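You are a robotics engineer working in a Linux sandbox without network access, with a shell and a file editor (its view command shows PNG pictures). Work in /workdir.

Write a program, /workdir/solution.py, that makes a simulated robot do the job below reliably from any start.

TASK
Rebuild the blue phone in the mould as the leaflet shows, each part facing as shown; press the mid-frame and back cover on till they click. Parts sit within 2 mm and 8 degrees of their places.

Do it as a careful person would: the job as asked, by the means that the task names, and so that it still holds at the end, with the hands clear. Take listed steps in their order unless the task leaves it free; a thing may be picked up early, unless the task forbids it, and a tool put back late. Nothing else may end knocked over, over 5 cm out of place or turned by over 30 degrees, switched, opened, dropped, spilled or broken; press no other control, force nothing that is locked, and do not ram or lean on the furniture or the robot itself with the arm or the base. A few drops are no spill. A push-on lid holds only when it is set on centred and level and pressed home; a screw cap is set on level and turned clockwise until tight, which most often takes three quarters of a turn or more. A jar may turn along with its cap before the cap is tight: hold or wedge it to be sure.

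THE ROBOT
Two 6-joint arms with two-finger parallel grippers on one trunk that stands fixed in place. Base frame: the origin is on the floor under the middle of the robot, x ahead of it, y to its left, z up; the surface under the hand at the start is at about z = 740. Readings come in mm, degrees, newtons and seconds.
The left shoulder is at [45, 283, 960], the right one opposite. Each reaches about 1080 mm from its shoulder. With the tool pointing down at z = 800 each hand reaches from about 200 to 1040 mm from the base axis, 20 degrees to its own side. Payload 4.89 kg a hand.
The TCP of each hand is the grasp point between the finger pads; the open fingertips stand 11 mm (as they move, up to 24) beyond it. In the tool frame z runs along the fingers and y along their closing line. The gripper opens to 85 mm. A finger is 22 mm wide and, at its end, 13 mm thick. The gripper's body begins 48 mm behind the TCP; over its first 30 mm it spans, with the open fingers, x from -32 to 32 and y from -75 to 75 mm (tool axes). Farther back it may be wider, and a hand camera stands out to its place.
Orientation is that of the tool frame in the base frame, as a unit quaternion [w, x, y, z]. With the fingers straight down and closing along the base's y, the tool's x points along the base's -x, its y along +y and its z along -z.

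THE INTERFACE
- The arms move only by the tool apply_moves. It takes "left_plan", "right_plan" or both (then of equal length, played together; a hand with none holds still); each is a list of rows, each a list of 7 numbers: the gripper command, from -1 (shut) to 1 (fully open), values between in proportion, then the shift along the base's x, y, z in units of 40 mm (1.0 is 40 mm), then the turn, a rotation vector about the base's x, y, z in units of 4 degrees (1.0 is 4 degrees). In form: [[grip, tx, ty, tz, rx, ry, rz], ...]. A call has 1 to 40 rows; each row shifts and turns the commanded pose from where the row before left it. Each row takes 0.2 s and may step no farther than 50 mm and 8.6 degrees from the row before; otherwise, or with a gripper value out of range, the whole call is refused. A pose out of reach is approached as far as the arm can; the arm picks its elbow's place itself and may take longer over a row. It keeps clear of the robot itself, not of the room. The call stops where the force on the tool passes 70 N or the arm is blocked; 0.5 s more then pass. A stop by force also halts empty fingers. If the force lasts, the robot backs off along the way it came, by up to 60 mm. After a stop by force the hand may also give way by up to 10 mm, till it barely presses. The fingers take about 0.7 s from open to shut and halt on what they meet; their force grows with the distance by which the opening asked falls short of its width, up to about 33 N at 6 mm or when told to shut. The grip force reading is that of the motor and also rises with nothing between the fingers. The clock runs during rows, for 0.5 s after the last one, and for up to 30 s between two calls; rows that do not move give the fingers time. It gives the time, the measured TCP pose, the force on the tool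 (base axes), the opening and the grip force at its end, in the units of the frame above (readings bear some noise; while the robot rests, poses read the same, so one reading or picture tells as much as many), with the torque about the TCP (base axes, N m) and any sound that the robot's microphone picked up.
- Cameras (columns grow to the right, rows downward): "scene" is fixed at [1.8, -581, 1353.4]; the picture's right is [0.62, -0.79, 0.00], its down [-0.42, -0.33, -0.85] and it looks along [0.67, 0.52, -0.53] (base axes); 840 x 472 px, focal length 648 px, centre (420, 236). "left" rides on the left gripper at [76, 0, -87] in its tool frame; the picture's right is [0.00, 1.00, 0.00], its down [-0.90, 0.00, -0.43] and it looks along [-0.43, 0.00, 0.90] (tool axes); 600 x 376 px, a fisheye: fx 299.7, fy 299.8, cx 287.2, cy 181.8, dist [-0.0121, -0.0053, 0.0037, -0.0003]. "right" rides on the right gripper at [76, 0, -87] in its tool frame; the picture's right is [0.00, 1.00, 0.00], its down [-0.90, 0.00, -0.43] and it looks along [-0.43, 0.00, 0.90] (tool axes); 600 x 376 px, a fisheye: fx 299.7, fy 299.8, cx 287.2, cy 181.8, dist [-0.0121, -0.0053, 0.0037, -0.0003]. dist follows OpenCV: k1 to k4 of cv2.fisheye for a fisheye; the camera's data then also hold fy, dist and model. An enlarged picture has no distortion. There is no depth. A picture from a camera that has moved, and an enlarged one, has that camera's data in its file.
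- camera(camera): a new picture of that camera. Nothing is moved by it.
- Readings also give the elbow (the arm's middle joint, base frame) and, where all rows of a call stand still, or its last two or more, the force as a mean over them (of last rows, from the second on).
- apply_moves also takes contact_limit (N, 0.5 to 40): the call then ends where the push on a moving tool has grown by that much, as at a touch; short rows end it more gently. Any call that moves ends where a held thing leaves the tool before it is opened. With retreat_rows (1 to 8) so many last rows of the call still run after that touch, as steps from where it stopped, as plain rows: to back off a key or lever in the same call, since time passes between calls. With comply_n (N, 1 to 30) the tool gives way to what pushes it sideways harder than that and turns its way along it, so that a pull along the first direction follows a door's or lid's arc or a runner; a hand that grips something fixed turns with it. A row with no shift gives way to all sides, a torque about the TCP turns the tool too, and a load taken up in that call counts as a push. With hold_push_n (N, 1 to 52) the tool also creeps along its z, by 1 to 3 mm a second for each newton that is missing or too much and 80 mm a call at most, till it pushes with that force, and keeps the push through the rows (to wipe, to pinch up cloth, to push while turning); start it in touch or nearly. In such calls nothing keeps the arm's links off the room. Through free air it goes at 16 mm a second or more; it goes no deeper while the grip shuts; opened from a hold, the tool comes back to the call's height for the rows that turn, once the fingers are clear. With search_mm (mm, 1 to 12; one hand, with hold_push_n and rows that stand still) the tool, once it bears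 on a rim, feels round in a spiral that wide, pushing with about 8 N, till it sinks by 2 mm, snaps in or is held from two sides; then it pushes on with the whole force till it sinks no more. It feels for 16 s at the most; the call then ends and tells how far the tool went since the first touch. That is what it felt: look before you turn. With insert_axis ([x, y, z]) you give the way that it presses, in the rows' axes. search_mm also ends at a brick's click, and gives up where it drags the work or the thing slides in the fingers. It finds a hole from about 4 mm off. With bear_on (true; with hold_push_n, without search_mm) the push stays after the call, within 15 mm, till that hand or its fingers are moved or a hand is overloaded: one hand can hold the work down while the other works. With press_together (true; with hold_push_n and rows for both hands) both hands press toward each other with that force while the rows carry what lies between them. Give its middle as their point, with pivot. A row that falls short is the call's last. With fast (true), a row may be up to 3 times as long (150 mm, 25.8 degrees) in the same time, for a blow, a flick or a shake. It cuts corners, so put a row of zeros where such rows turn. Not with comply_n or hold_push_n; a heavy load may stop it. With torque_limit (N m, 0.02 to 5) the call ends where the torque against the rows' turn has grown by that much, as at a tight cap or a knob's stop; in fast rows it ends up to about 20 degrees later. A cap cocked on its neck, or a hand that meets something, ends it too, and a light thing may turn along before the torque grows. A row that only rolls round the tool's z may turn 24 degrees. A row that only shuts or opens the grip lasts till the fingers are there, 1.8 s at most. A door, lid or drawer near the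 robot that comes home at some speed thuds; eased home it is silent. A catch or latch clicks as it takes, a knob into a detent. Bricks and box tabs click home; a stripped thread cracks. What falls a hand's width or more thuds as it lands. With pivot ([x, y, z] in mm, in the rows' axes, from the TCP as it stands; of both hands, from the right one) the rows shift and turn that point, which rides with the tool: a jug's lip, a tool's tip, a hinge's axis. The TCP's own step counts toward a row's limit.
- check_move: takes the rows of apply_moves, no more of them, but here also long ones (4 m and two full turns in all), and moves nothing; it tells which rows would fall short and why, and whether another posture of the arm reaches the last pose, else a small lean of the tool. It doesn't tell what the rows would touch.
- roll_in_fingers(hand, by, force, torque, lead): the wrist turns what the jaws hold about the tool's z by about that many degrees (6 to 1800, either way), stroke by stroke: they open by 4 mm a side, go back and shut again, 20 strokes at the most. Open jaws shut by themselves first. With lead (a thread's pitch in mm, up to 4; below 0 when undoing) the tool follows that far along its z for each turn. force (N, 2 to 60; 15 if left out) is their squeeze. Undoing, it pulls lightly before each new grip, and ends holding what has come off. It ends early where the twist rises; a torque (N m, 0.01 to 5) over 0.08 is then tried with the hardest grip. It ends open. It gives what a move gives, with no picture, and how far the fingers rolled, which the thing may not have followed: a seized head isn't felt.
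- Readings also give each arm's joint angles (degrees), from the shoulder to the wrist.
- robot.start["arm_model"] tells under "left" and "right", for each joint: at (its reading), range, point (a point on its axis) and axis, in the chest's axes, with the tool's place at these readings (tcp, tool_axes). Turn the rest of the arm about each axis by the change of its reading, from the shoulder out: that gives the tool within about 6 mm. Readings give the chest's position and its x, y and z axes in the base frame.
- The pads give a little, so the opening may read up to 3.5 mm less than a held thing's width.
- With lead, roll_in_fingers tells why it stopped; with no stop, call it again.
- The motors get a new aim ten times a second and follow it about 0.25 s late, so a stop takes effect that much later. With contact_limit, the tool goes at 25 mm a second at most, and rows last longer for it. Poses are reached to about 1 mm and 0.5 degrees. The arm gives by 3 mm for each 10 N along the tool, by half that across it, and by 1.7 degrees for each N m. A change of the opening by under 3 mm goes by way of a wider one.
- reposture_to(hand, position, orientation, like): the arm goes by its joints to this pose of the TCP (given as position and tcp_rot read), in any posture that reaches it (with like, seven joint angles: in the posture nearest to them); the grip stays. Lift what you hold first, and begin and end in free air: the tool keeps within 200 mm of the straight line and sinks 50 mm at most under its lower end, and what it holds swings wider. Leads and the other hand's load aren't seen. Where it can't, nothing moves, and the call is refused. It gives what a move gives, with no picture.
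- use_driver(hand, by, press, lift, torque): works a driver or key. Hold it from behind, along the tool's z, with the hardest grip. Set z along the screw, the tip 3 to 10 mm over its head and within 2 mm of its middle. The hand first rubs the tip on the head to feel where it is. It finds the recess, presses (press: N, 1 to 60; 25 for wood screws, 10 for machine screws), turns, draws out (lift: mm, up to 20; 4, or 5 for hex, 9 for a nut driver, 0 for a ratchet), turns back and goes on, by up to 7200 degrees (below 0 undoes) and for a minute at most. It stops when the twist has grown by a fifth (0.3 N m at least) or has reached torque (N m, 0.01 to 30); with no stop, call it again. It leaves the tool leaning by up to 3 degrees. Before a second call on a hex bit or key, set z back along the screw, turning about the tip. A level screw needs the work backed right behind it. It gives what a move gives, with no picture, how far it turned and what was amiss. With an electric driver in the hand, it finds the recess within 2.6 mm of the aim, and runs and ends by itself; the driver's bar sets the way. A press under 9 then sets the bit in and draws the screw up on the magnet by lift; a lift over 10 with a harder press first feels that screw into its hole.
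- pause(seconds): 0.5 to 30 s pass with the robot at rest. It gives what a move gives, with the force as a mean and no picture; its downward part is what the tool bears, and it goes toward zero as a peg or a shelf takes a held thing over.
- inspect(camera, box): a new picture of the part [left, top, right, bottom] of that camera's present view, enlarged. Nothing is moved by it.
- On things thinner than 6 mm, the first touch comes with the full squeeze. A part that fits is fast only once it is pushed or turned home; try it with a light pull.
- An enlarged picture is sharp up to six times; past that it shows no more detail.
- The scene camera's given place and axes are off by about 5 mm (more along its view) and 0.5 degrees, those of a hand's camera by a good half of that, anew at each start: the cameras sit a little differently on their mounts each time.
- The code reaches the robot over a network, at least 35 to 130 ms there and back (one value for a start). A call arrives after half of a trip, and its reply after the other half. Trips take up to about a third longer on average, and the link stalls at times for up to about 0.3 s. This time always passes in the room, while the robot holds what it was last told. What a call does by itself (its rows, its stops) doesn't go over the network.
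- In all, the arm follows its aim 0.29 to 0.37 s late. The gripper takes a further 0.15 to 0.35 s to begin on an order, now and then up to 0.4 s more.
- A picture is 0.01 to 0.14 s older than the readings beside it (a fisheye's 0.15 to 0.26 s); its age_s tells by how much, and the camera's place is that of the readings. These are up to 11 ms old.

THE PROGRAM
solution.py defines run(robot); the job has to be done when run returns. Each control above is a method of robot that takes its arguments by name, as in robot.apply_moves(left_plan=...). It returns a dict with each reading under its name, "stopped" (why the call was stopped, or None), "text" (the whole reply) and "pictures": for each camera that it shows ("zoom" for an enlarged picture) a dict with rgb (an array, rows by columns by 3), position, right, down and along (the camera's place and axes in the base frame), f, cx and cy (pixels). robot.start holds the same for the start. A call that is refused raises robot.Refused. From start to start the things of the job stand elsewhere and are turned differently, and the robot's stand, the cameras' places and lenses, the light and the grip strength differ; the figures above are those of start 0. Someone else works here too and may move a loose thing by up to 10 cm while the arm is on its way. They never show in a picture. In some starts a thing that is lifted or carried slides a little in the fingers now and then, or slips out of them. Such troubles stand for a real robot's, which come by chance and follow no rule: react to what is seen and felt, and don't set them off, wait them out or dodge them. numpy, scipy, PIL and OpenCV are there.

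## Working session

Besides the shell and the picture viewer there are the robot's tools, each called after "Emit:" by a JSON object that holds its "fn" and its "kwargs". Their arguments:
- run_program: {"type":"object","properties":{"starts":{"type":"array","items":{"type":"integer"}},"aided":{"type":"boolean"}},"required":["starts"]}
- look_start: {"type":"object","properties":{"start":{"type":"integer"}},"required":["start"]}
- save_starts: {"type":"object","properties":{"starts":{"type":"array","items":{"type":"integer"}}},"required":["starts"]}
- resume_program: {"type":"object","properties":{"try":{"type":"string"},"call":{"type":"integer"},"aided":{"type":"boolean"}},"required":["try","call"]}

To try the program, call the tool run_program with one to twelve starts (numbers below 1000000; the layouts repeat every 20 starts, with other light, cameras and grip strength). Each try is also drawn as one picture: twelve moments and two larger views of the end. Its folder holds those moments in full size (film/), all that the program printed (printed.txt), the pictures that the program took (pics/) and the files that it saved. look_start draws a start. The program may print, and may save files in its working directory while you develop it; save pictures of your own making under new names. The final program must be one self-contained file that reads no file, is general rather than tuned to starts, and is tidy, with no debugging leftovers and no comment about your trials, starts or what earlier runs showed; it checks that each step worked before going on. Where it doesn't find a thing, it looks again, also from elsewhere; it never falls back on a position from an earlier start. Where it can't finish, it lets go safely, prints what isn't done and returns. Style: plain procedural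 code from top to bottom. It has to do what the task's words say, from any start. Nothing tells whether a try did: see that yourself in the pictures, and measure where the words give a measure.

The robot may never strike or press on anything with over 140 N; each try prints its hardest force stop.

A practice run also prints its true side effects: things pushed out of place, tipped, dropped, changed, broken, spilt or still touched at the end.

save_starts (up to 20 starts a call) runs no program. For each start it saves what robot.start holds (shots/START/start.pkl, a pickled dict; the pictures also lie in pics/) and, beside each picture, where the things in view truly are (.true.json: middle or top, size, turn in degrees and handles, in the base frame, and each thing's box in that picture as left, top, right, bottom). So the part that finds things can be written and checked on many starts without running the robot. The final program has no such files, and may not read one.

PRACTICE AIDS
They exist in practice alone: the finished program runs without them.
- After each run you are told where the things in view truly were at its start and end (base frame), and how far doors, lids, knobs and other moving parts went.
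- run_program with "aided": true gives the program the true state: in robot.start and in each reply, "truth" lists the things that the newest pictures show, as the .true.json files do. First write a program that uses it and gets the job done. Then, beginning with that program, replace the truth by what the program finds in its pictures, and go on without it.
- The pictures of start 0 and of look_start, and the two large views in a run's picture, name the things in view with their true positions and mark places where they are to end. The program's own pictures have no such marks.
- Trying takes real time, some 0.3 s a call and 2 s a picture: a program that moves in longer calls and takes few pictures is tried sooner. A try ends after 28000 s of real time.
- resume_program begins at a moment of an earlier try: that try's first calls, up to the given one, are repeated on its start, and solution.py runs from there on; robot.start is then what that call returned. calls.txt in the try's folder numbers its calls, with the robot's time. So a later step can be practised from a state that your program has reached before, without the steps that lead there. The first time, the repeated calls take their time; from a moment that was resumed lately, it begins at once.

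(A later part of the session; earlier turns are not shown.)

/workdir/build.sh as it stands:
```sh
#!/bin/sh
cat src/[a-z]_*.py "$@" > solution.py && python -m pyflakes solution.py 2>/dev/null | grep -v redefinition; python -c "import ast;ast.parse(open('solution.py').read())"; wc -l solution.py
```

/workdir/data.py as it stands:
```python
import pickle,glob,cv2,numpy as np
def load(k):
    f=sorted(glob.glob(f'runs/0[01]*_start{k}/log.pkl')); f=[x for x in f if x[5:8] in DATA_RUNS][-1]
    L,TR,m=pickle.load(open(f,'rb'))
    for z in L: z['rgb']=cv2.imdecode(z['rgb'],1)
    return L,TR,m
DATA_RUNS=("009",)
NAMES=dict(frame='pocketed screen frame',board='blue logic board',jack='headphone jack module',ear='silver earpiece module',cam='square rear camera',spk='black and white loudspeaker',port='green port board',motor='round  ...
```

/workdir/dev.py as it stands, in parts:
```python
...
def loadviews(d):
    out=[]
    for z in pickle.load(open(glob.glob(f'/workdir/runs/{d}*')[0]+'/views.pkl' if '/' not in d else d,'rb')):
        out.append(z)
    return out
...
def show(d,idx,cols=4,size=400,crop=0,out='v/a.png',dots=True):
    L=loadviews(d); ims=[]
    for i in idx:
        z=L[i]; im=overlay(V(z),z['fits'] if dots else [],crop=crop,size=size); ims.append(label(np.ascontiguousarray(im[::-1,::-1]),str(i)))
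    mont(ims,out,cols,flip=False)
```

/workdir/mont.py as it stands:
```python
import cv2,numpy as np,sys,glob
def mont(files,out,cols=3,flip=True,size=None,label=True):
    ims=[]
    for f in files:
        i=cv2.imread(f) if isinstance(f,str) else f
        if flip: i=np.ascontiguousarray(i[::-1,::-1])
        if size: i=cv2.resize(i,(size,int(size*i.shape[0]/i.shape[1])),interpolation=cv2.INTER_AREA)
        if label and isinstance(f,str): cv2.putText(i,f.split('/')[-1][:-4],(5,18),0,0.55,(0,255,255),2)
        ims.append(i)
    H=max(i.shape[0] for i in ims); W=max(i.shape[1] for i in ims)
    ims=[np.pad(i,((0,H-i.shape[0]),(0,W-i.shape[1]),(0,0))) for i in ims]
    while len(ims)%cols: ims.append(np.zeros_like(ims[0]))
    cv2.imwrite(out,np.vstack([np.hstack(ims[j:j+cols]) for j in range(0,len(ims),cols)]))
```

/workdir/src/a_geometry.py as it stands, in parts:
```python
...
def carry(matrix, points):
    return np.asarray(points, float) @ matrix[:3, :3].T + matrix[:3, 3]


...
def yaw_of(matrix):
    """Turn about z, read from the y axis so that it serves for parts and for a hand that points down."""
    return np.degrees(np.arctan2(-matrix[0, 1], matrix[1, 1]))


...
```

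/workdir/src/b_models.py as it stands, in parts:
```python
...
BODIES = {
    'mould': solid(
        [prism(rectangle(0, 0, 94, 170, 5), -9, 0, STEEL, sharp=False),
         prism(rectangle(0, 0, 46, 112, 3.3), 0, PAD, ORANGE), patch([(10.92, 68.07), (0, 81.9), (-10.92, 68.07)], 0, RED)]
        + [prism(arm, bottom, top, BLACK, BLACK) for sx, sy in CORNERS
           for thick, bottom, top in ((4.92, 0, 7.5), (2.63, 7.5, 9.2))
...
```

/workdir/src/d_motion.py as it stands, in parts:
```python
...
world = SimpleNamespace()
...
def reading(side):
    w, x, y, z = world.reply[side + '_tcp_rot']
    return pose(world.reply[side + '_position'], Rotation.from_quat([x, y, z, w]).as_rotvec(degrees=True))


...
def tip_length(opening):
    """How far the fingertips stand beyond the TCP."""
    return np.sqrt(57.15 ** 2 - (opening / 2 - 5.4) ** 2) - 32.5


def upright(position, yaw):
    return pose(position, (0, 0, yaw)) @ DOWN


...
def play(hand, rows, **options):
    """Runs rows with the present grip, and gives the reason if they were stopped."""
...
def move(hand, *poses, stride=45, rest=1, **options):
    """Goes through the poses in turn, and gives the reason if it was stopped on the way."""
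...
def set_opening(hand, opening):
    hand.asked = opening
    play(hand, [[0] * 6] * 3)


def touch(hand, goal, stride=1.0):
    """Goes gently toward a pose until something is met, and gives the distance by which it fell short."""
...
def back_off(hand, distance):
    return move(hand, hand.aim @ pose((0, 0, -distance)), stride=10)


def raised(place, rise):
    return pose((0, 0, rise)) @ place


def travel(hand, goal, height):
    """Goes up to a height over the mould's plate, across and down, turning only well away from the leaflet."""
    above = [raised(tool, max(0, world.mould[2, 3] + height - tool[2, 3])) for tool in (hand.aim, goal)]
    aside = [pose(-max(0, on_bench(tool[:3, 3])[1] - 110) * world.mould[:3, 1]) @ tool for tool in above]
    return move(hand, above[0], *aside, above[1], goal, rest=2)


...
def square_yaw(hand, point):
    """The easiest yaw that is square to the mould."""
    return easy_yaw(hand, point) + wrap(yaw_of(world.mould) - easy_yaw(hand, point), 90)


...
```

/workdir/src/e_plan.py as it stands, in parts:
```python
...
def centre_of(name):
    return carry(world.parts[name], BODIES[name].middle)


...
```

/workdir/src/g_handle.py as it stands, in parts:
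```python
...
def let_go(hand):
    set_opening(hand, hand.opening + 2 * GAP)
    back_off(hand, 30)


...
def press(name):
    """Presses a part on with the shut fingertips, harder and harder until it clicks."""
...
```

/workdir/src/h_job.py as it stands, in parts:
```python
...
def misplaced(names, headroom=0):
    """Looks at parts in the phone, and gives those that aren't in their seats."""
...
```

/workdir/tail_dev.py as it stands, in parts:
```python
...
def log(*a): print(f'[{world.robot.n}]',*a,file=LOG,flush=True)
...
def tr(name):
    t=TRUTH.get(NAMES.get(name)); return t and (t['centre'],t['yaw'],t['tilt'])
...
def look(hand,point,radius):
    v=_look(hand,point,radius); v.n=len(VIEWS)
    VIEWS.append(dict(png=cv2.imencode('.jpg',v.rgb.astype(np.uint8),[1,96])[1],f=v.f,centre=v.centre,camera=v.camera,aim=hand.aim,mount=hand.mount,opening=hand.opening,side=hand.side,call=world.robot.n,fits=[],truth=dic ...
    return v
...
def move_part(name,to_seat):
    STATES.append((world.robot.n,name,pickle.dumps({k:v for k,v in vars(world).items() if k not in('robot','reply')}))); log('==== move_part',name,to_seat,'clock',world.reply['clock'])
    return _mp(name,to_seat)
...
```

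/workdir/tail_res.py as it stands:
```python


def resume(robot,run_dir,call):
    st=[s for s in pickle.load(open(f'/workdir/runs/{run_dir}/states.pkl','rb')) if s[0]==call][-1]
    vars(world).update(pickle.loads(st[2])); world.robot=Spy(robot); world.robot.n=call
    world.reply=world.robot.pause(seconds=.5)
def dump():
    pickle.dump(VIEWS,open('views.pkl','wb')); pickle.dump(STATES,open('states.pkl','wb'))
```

View /workdir/v/a.png

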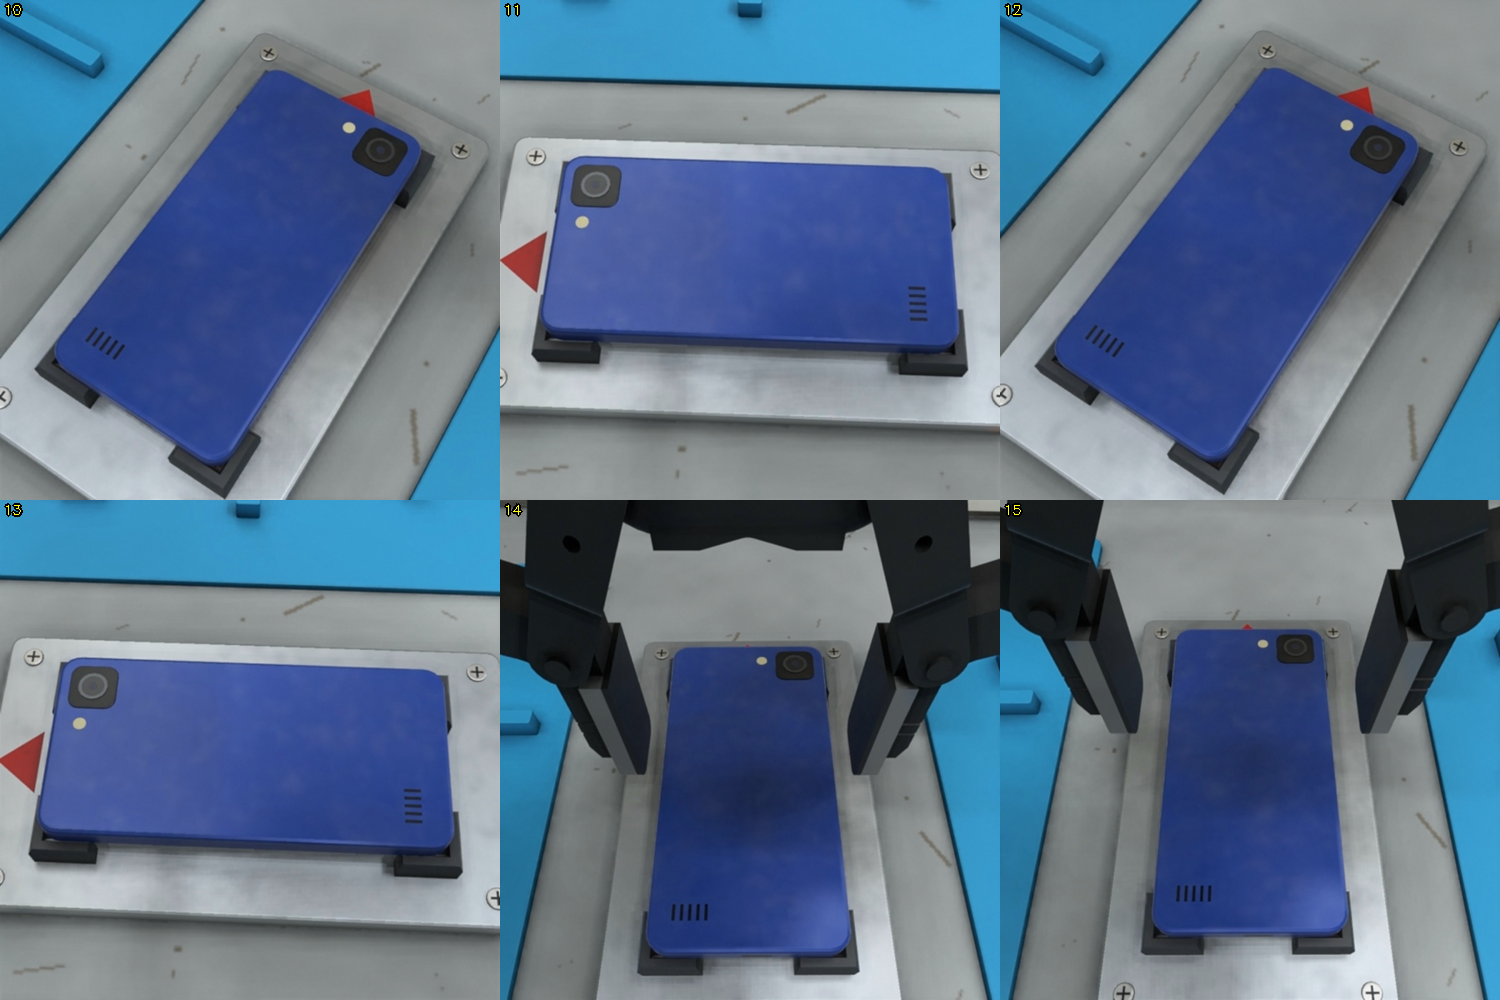

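```bash
cd /workdir && cat > x1.py <<'E'
def extra(name,spots,forces):
    hand=world.hand
    for x,y in spots:
        top=carry(world.parts[name],(x,y,BODIES[name].size[2]))
        tool=raised(upright(top,square_yaw(hand,top)),tip_length(0)); hand.asked=0
        travel(hand,raised(tool,8),60); s=touch(hand,raised(tool,-4))
        for f in forces:
            play(hand,[[0]*6]*6,hold_push_n=f); log('push',name,x,y,f,world.reply[hand.side+'_wrist_force'],world.reply[hand.side+'_position'])
        hand.aim=reading(hand.side); back_off(hand,20)
def pull(name,z):
    hand=world.hand; w=BODIES[name].size[0]
    tool=raised(upright(carry(world.parts['screen frame'],(0,0,z)),yaw_of(world.mould)+90),tip_length(w)); hand.asked=w+8
    travel(hand,raised(tool,20),60); touch(hand,tool); set_opening(hand,w-3); log('open',hand.opening)
    move(hand,raised(tool,8),stride=2); look(hand,centre_of(name),80); world.robot.camera(camera='scene'); r=world.robot.pause(seconds=1); log('PULL',name,r[hand.side+'_wrist_force'],[(n,tr(n)) for n in ('screen frame','mid-frame','back cover')])
    touch(hand,raised(tool,.3)); let_go(hand)
def run(robot):
    resume(robot,'013_start0',423)
    try:
        pull('mid-frame',5.5)
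        name='back cover'; move_part(name,True); world.placed.append(name); misplaced([name],5); press(name); misplaced([name])
        pull(name,5)
        for spot in [(0,45),(0,-45),(0,52),(22,0)]:
            extra(name,[spot],(10,15,30))
        pull(name,5); misplaced([name]); press(name); pull(name,5)
    finally: dump()
E
./build.sh tail_dev.py tail_res.py x1.py
```

```text
1356 solution.py
```

Emit:
{"fn": "resume_program", "kwargs": {"try": "013_start0", "call": 423, "aided": true}}

```text
start 0: the program ran to its end; ended at 979 s after 107 calls; force stops 0; side effects: none; picture: runs/015_start0/film.png
truly, at the start (base frame, mm): pocketed screen frame middle [700.0, 294.0, 745.0], turned 162.0 degrees; blue logic board middle [532.0, -53.0, 748.0], turned 0.0 degrees; headphone jack module middle [468.0, -280.0, 742.0], turned 58.0 degrees; silver earpiece module middle [591.0, 70.0, 742.0], turned 90.0 degrees; square rear camera middle [682.0, -152.0, 746.0], turned 133.0 degrees; black and white loudspeaker middle [445.0, -71.0, 742.0], turned 173.0 degrees; green port board middle [437.0, 14.0, 742.0], turned 116.0 degrees; round vibration motor middle [519.0, 56.0, 742.0], turned 88.0 degrees; yellow-banded battery middle [611.0, -62.0, 749.0], turned -117.0 degrees; small mid-frame middle [579.0, 273.0, 749.0], turned -157.0 degrees; blue back cover middle [698.0, 85.0, 750.0], turned -158.0 degrees; orange narrow plug middle [527.0, 418.0, 743.0], turned -90.0 degrees; label middle [471.0, -440.0, 815.0], turned -90.0 degrees; label feeder middle [511.0, -440.0, 777.0], turned -90.0 degrees; orange wide plug middle [527.0, 482.0, 744.0], turned -90.0 degrees; orange test lead middle [421.0, 450.0, 742.0]
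truly, at the end (base frame, mm): pocketed screen frame middle [590.0, 0.0, 759.0], turned -90.0 degrees; square rear camera middle [640.0, -19.0, 762.0], turned -90.0 degrees; black and white loudspeaker middle [445.0, -71.0, 742.0], turned 173.0 degrees; green port board middle [436.0, -38.0, 742.0], turned 116.0 degrees; small mid-frame middle [590.0, -1.0, 763.0], turned -90.0 degrees; blue back cover middle [590.0, -1.0, 764.0], turned -90.0 degrees; label middle [471.0, -440.0, 815.0], turned -90.0 degrees; leaflet middle [886.0, -17.0, 873.0], turned -94.0 degrees; mailer left wall top middle [445.0, -600.0, 741.0], turned to 0.0 degrees (shut 90.0, open 0.0); mailer left inner wall middle [445.0, -568.0, 741.0], turned to 0.0 degrees (shut 90.0, open 0.0); mailer left outer wall middle [445.0, -632.0, 741.0], turned to -0.0 degrees (shut 90.0, open 0.0); mailer left back ear middle [529.0, -640.0, 741.0], turned to 0.0 degrees (shut 90.0, open 0.0); label feeder middle [511.0, -440.0, 777.0], turned -90.0 degrees; mailer left front ear middle [361.0, -640.0, 741.0], turned to -0.0 degrees (shut 90.0, open 0.0); mailer middle [445.0, -755.0, 741.0], turned -90.0 degrees; mailer left lid wing middle [616.0, -651.0, 741.0], turned to 0.0 degrees (shut 90.0, open 0.0)
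truly, parts that move: mailer left wall top turns from 90 (shut) to 0 (open) degrees: 0 at the start, 0 to 0 on the way, 0 at the end; mailer left inner wall turns from 90 (shut) to 0 (open) degrees: 0 at the start, 0 to 0 on the way, 0 at the end; mailer left outer wall turns from 90 (shut) to 0 (open) degrees: -0 at the start, -0 to -0 on the way, -0 at the end; mailer left back ear turns from 90 (shut) to 0 (open) degrees: 0 at the start, 0 to 0 on the way, 0 at the end; mailer left front ear turns from 90 (shut) to 0 (open) degrees: -0 at the start, -0 to -0 on the way, -0 at the end; mailer left lid wing turns from 90 (shut) to 0 (open) degrees: 0 at the start, 0 to 0 on the way, 0 at the end
```

```bash
cd /workdir; grep -v "stop touch\|watch v\|bring_to_seat v\|dev bring" runs/015_start0/log.txt | cut -c1-260
```

```text
[426] touch short 0.0
[427] open 56.0
[428]    stop pull run stopped in row 5 (left hand): the held thing left the tool; the commanded pose is now the measured one [-0.5, -0.4, 0.6]
[431] PULL mid-frame [0.8, 0.8, 0.0] [('screen frame', ([590.0, 0.0, 759.0], -90.0, 0)), ('mid-frame', ([590.0, 0.0, 762.0], -90.0, 0)), ('back cover', ([698.0, 85.0, 750.0], -158.0, 7))]
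[432] touch short 3.6
[434] ==== move_part back cover True clock 798.7
[434] choose_grasp left back cover ({'width': 58.4, 'pitch': 0.0, 'slide': 0.0, 'rise': 2.2, 'bite': 6.2, 'length': 19.0, 'grounded': 0.0, 'cramp': 0.0, 'leaflet': 0.0, 'flush': 0.0, 'cost': 5.2}, 'direct', 'wrist -51 lean 7')
[436] touch short 0.0
[437]     approach v 1 back cover s0.74 c0.29 [-0.97 -0.51 -0.43 -0.04 -0.81 -0.13] ([698.0, 85.0, 750.0], -158.0, 7)
[439] touch short 0.0
[439] approach True
[443] pick back cover (True, array([  0.39,   0.08,  -2.21,  -0.94,  -0.53, -90.05])) 55.40000000000032 59.6 19.0
[448]    stop bring_to_seat g stopped in row 4 (left hand): the force on the tool changed by as much as was asked; the commanded pose now li [0.4, 0.9, 0.7]
[450]    stop bring_to_seat g stopped in row 4 (left hand): the force on the tool changed by as much as was asked; the commanded pose now li [-0.2, -0.1, 0.6]
[451] bring_to_seat back cover True True True height 4.3
[457]     misplaced v 8 back cover s0.75 c0.70 [-0.18  0.14  1.13  0.27 -0.43 -0.06] ([590.0, 0.0, 764.0], -90.0, 0)
[457]       dev misplaced back cover side 0.33 h 0.63..1.62 [-0.18  0.14  1.13  0.27 -0.43 -0.06]
[457] misplaced []
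[459] touch short 4.7
[460] HEARD snap
[461] press True
[465]     misplaced v 10 back cover s0.75 c0.70 [-0.12  0.22 -0.02  0.34 -0.21 -0.01] ([590.0, 0.0, 763.0], -90.0, 0)
[465]       dev misplaced back cover side 0.27 h -0.48..0.44 [-0.12  0.22 -0.02  0.34 -0.21 -0.01]
[465] misplaced []
[467] touch short 0.0
[468] open 59.5
[472] PULL back cover [0.1, 0.5, -0.3] [('screen frame', ([590.0, 0.0, 767.0], -90.0, 0)), ('mid-frame', ([590.0, 0.0, 770.0], -90.0, 0)), ('back cover', ([590.0, 0.0, 771.0], -90.0, 0))]
[473] touch short 0.0
[477] touch short 3.2
[478] push back cover 0 45 10 [-2.2, 1.1, 11.5] [635.4, -1.2, 790.0]
[479] push back cover 0 45 15 [-3.2, 3.5, 15.1] [635.4, -1.2, 790.0]
[480] HEARD pop
[480] push back cover 0 45 30 [-7.4, 4.0, 30.1] [635.7, -0.2, 788.4]
[483] touch short 2.9
[484] push back cover 0 -45 10 [-1.7, 1.0, 9.7] [546.3, -1.7, 789.7]
[485] push back cover 0 -45 15 [-3.6, 2.8, 15.5] [546.4, -1.9, 789.9]
[486] push back cover 0 -45 30 [-6.7, 4.4, 30.5] [546.5, -2.0, 789.7]
[489] touch short 2.8
[490] push back cover 0 52 10 [-2.5, 0.6, 10.9] [642.1, -0.1, 789.6]
[491] push back cover 0 52 15 [-4.0, 1.6, 15.5] [642.1, -0.8, 790.2]
[492] push back cover 0 52 30 [-9.2, 3.8, 30.1] [642.2, -0.9, 789.9]
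[495] touch short 3.1
[496] push back cover 22 0 10 [-3.6, 1.5, 10.7] [589.6, -23.3, 789.9]
[497] push back cover 22 0 15 [-2.9, 3.4, 13.2] [589.7, -21.4, 789.8]
[498] push back cover 22 0 30 [-8.4, 5.1, 30.7] [589.8, -21.5, 789.5]
[501] touch short 0.0
[502] open 59.6
[506] PULL back cover [-0.2, -0.8, -0.6] [('screen frame', ([590.0, 0.0, 759.0], -90.0, 0)), ('mid-frame', ([590.0, -1.0, 770.0], -90.0, 1)), ('back cover', ([590.0, -1.0, 770.0], -90.0, 1))]
[507] touch short 2.9
[513]     misplaced v 14 back cover s0.75 c0.69 [-0.19  0.27  1.16  0.29 -0.37 -0.09] ([590.0, 0.0, 764.0], -90.0, 0)
[513]       dev misplaced back cover side 0.43 h 0.67..1.65 [-0.19  0.27  1.16  0.29 -0.37 -0.09]
[513] misplaced ['back cover']
[515] touch short 5.3
[520] press False
[522] touch short 0.0
[523] open 59.4
[527] PULL back cover [-1.1, -0.7, 0.3] [('screen frame', ([590.0, 0.0, 759.0], -90.0, 0)), ('mid-frame', ([590.0, 0.0, 770.0], -90.0, 0)), ('back cover', ([590.0, 0.0, 771.0], -90.0, 0))]
[528] touch short 1.5
```

```bash
cd /workdir && python - <<'E'
from dev import *
show('013_start0',[165,166,167,168,151,152],3,520,dots=True)
E
cat t5.py
```

```text
from dev import *
import json
from cal import calib
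for st in (1,2,3,8,13,19):
    L,TR,HE,M=calib(st); world.mould=M; world.parts={}; world.placed=[]; world.failed=[]
    for k in NAMES:
        Vs=[mkview(z,HE[z['hand']]) for z in L if z['tag']==k]; t=TR[NAMES[k]]
        r=recognise(Vs,KEY[k],np.array(t['centre'],float),18,60 if t['tilt']<70 else 180,blockers(KEY[k])); world.parts[KEY[k]]=settled(Vs,KEY[k],r)
    pickle.dump((M,world.parts),open(f'v/parts{st}.pkl','wb'))
    P0=dict(world.parts)
    for n in ORDER:
        h=SimpleNamespace(sign=1 if centre_of(n)[1]>0 else -1); t0=time.time(); g=choose_grasp(h,n,True)
        print(st,n,f'tilt {tilt_of(world.parts[n]):.0f}','WAY' if in_the_way(n) else '',g and ({k:round(float(v),1) for k,v in vars(g).items() if k not in('pose','seat')},'direct' if g.seat is not None else 'INDIRECT',f'wrist {wrist_turn(h,g.pose):.0f} lean {tilt_of(g.pose@DOWN):.0f}'),f'{time.time()-t0:.1f}s')
        world.parts[n]=seat_of(n); world.placed.append(n)
```

View /workdir/v/a.png

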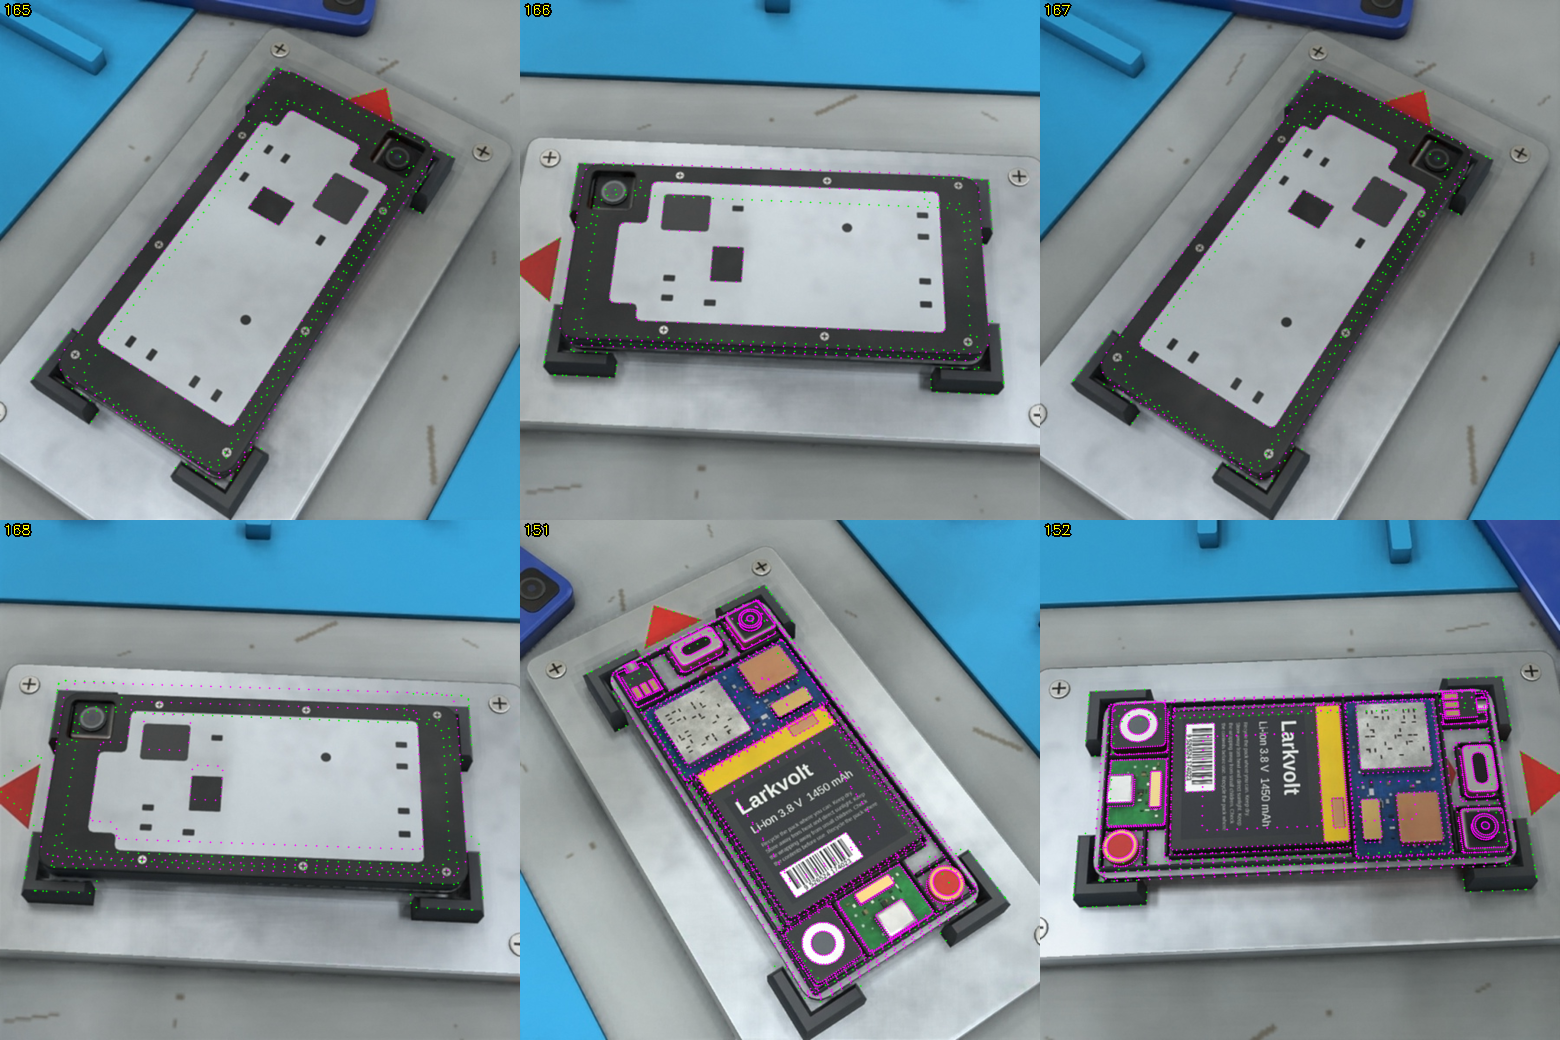

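```bash
cd /workdir && ls runs/013_start0/pics | wc -l; ls runs/013_start0/pics | tail -8; python - <<'E'
from dev import *
import json
L=loadviews('013_start0')
fs=sorted(glob.glob('runs/013_start0/pics/*zoom*.json')); print(len(fs),len(L)); print(open(fs[-1]).read()[:600])
for i,(f,z) in enumerate(zip(fs,L)):
    d=json.load(open(f)); e=np.array(d['position'])-carry(z['aim'],(76,0,-87))
    if norm(e)>1.8 or i in(166,167,168): print(i,z['by'],e,d.get('age_s'))
E
grep -n "" runs/013_start0/calls.txt | sed -n 417,426p
```

```text
366
487_zoom.json
487_zoom.png
489_zoom.json
489_zoom.png
495_zoom.json
495_zoom.png
497_zoom.json
497_zoom.png
180 180
{"position": [585.0, 95.3, 974.8], "right": [0.999, 0.0452, 0.0055], "down": [0.0384, -0.8996, 0.4351], "along": [0.0247, -0.4345, -0.9003], "f": 945.8, "cx": 300.7, "cy": 309.8, "age_s": 0.209}
0 find_mould [-1.43 -0.61 -1.07] 0.216
1 view_from [ 1.36 -1.19 -2.25] 0.203
3 view_from [-0.13  0.18 -2.  ] 0.201
4 view_from [-0.23 -1.16 -1.83] 0.215
5 view_from [3.59 1.06 0.78] 0.242
6 view_from [1.28 2.79 0.97] 0.249
8 view_from [0.21 1.83 0.95] 0.257
9 view_from [-1.05  2.37  0.66] 0.25
10 view_from [-2.35  2.2  -0.57] 0.261
11 view_from [-1.86  1.14  1.53] 0.248
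14 view_from [-1.82  1.18 -0.27] 0.251
16 view_from [ 1.05  0.89 -1.97] 0.205
17 view_from [-0.2  -2.85 -1.11] 0.205
18 view_from [ 0.07  0.81 -2.09] 0.216
19 view_from [ 0.2  -0.05 -2.26] 0.203
20 view_from [ 0.79 -0.77 -1.86] 0.214
21 view_from [ 0.19  0.22 -2.06] 0.228
26 view_from [ 1.7   0.13 -1.06] 0.229
28 view_from [-0.78 -1.63 -0.48] 0.228
31 view_from [-0.83  3.41  1.97] 0.243
32 view_from [0.21 1.45 1.09] 0.235
33 view_from [ 0.56  2.73 -0.49] 0.239
34 view_from [ 0.77  2.36 -0.16] 0.261
35 view_from [ 0.55  1.97 -0.73] 0.26
42 view_from [ 0.6   1.78 -0.24] 0.252
47 view_from [-0.6  -1.27  1.58] 0.256
50 gauge_fingertips [0.96 0.69 1.49] 0.247
53 gauge_fingertips [-0.97 -1.2   2.08] 0.227
54 gauge_fingertips [-0.83 -1.21  1.82] 0.203
88 bring_to_seat [ 1.71  0.31 -0.56] 0.26
89 bring_to_seat [ 0.56  1.93 -1.15] 0.26
92 view_from [ 0.36  1.51 -0.92] 0.231
93 view_from [ 1.93 -0.28 -0.8 ] 0.233
95 pick [0.44 1.29 1.19] 0.244
98 bring_to_seat [-0.87  1.14  1.58] 0.247
99 view_from [-1.22  1.6  -0.33] 0.253
103 approach [-2.09 -0.18 -0.33] 0.258
105 pick [-2.47  0.    0.09] 0.248
111 view_from [-1.38  1.48 -1.01] 0.257
112 view_from [-1.99  0.84  0.04] 0.258
114 approach [-0.2   1.91 -1.03] 0.261
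115 pick [ 0.08  1.14 -1.62] 0.259
116 pick [ 1.21  1.72 -0.74] 0.259
121 view_from [ 0.76  1.68 -1.52] 0.259
124 approach [-0.47  1.68 -0.82] 0.25
126 view_from [0.23 1.57 0.91] 0.232
127 view_from [1.85 0.38 0.79] 0.239
128 view_from [-0.05  2.64  0.45] 0.233
130 approach [ 2.47  1.25 -1.77] 0.24
132 pick [ 1.38 -0.21  1.32] 0.246
134 bring_to_seat [ 2.55  0.88 -1.06] 0.244
135 bring_to_seat [ 2.74  0.87 -1.02] 0.244
141 view_from [2.13 1.01 0.85] 0.259
142 approach [0.7  1.22 1.44] 0.261
150 bring_to_seat [ 1.63 -1.05  0.94] 0.23
151 view_from [-0.22  1.86 -0.12] 0.231
152 view_from [0.87 1.89 0.57] 0.238
154 view_from [ 0.74  0.68 -1.78] 0.248
155 approach [-1.35  0.   -2.3 ] 0.23
157 pick [-1.88 -0.73 -1.29] 0.211
158 bring_to_seat [-1.66 -0.43 -0.69] 0.215
161 bring_to_seat [-1.24 -2.16 -0.77] 0.211
166 view_from [-0.11 -0.02 -1.21] 0.207
167 view_from [-3.58 -0.35 -1.11] 0.207
168 view_from [-1.55 -1.88 -0.22] 0.205
169 approach [-1.87 -0.71 -0.07] 0.227
170 pick [-1.03  0.42 -2.17] 0.219
171 pick [-0.25 -0.58 -2.03] 0.215
172 bring_to_seat [-1.03 -1.79 -1.37] 0.219
173 bring_to_seat [-2.01  0.83 -0.59] 0.216
175 bring_to_seat [-0.47 -1.62  1.01] 0.229
177 view_from [-1.36 -1.15 -1.1 ] 0.227
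178 view_from [-0.81 -1.26 -2.86] 0.207
179 view_from [-1.39  0.94 -2.7 ] 0.209
417:417 770.7 s apply_moves
418:418 772.6 s apply_moves
419:419 774.1 s apply_moves
420:420 776.4 s apply_moves
421:421 776.6 s inspect
422:422 780.9 s apply_moves
423:423 781.0 s inspect
424:424 783.7 s apply_moves
425:425 786.0 s apply_moves
426:426 786.1 s inspect
```

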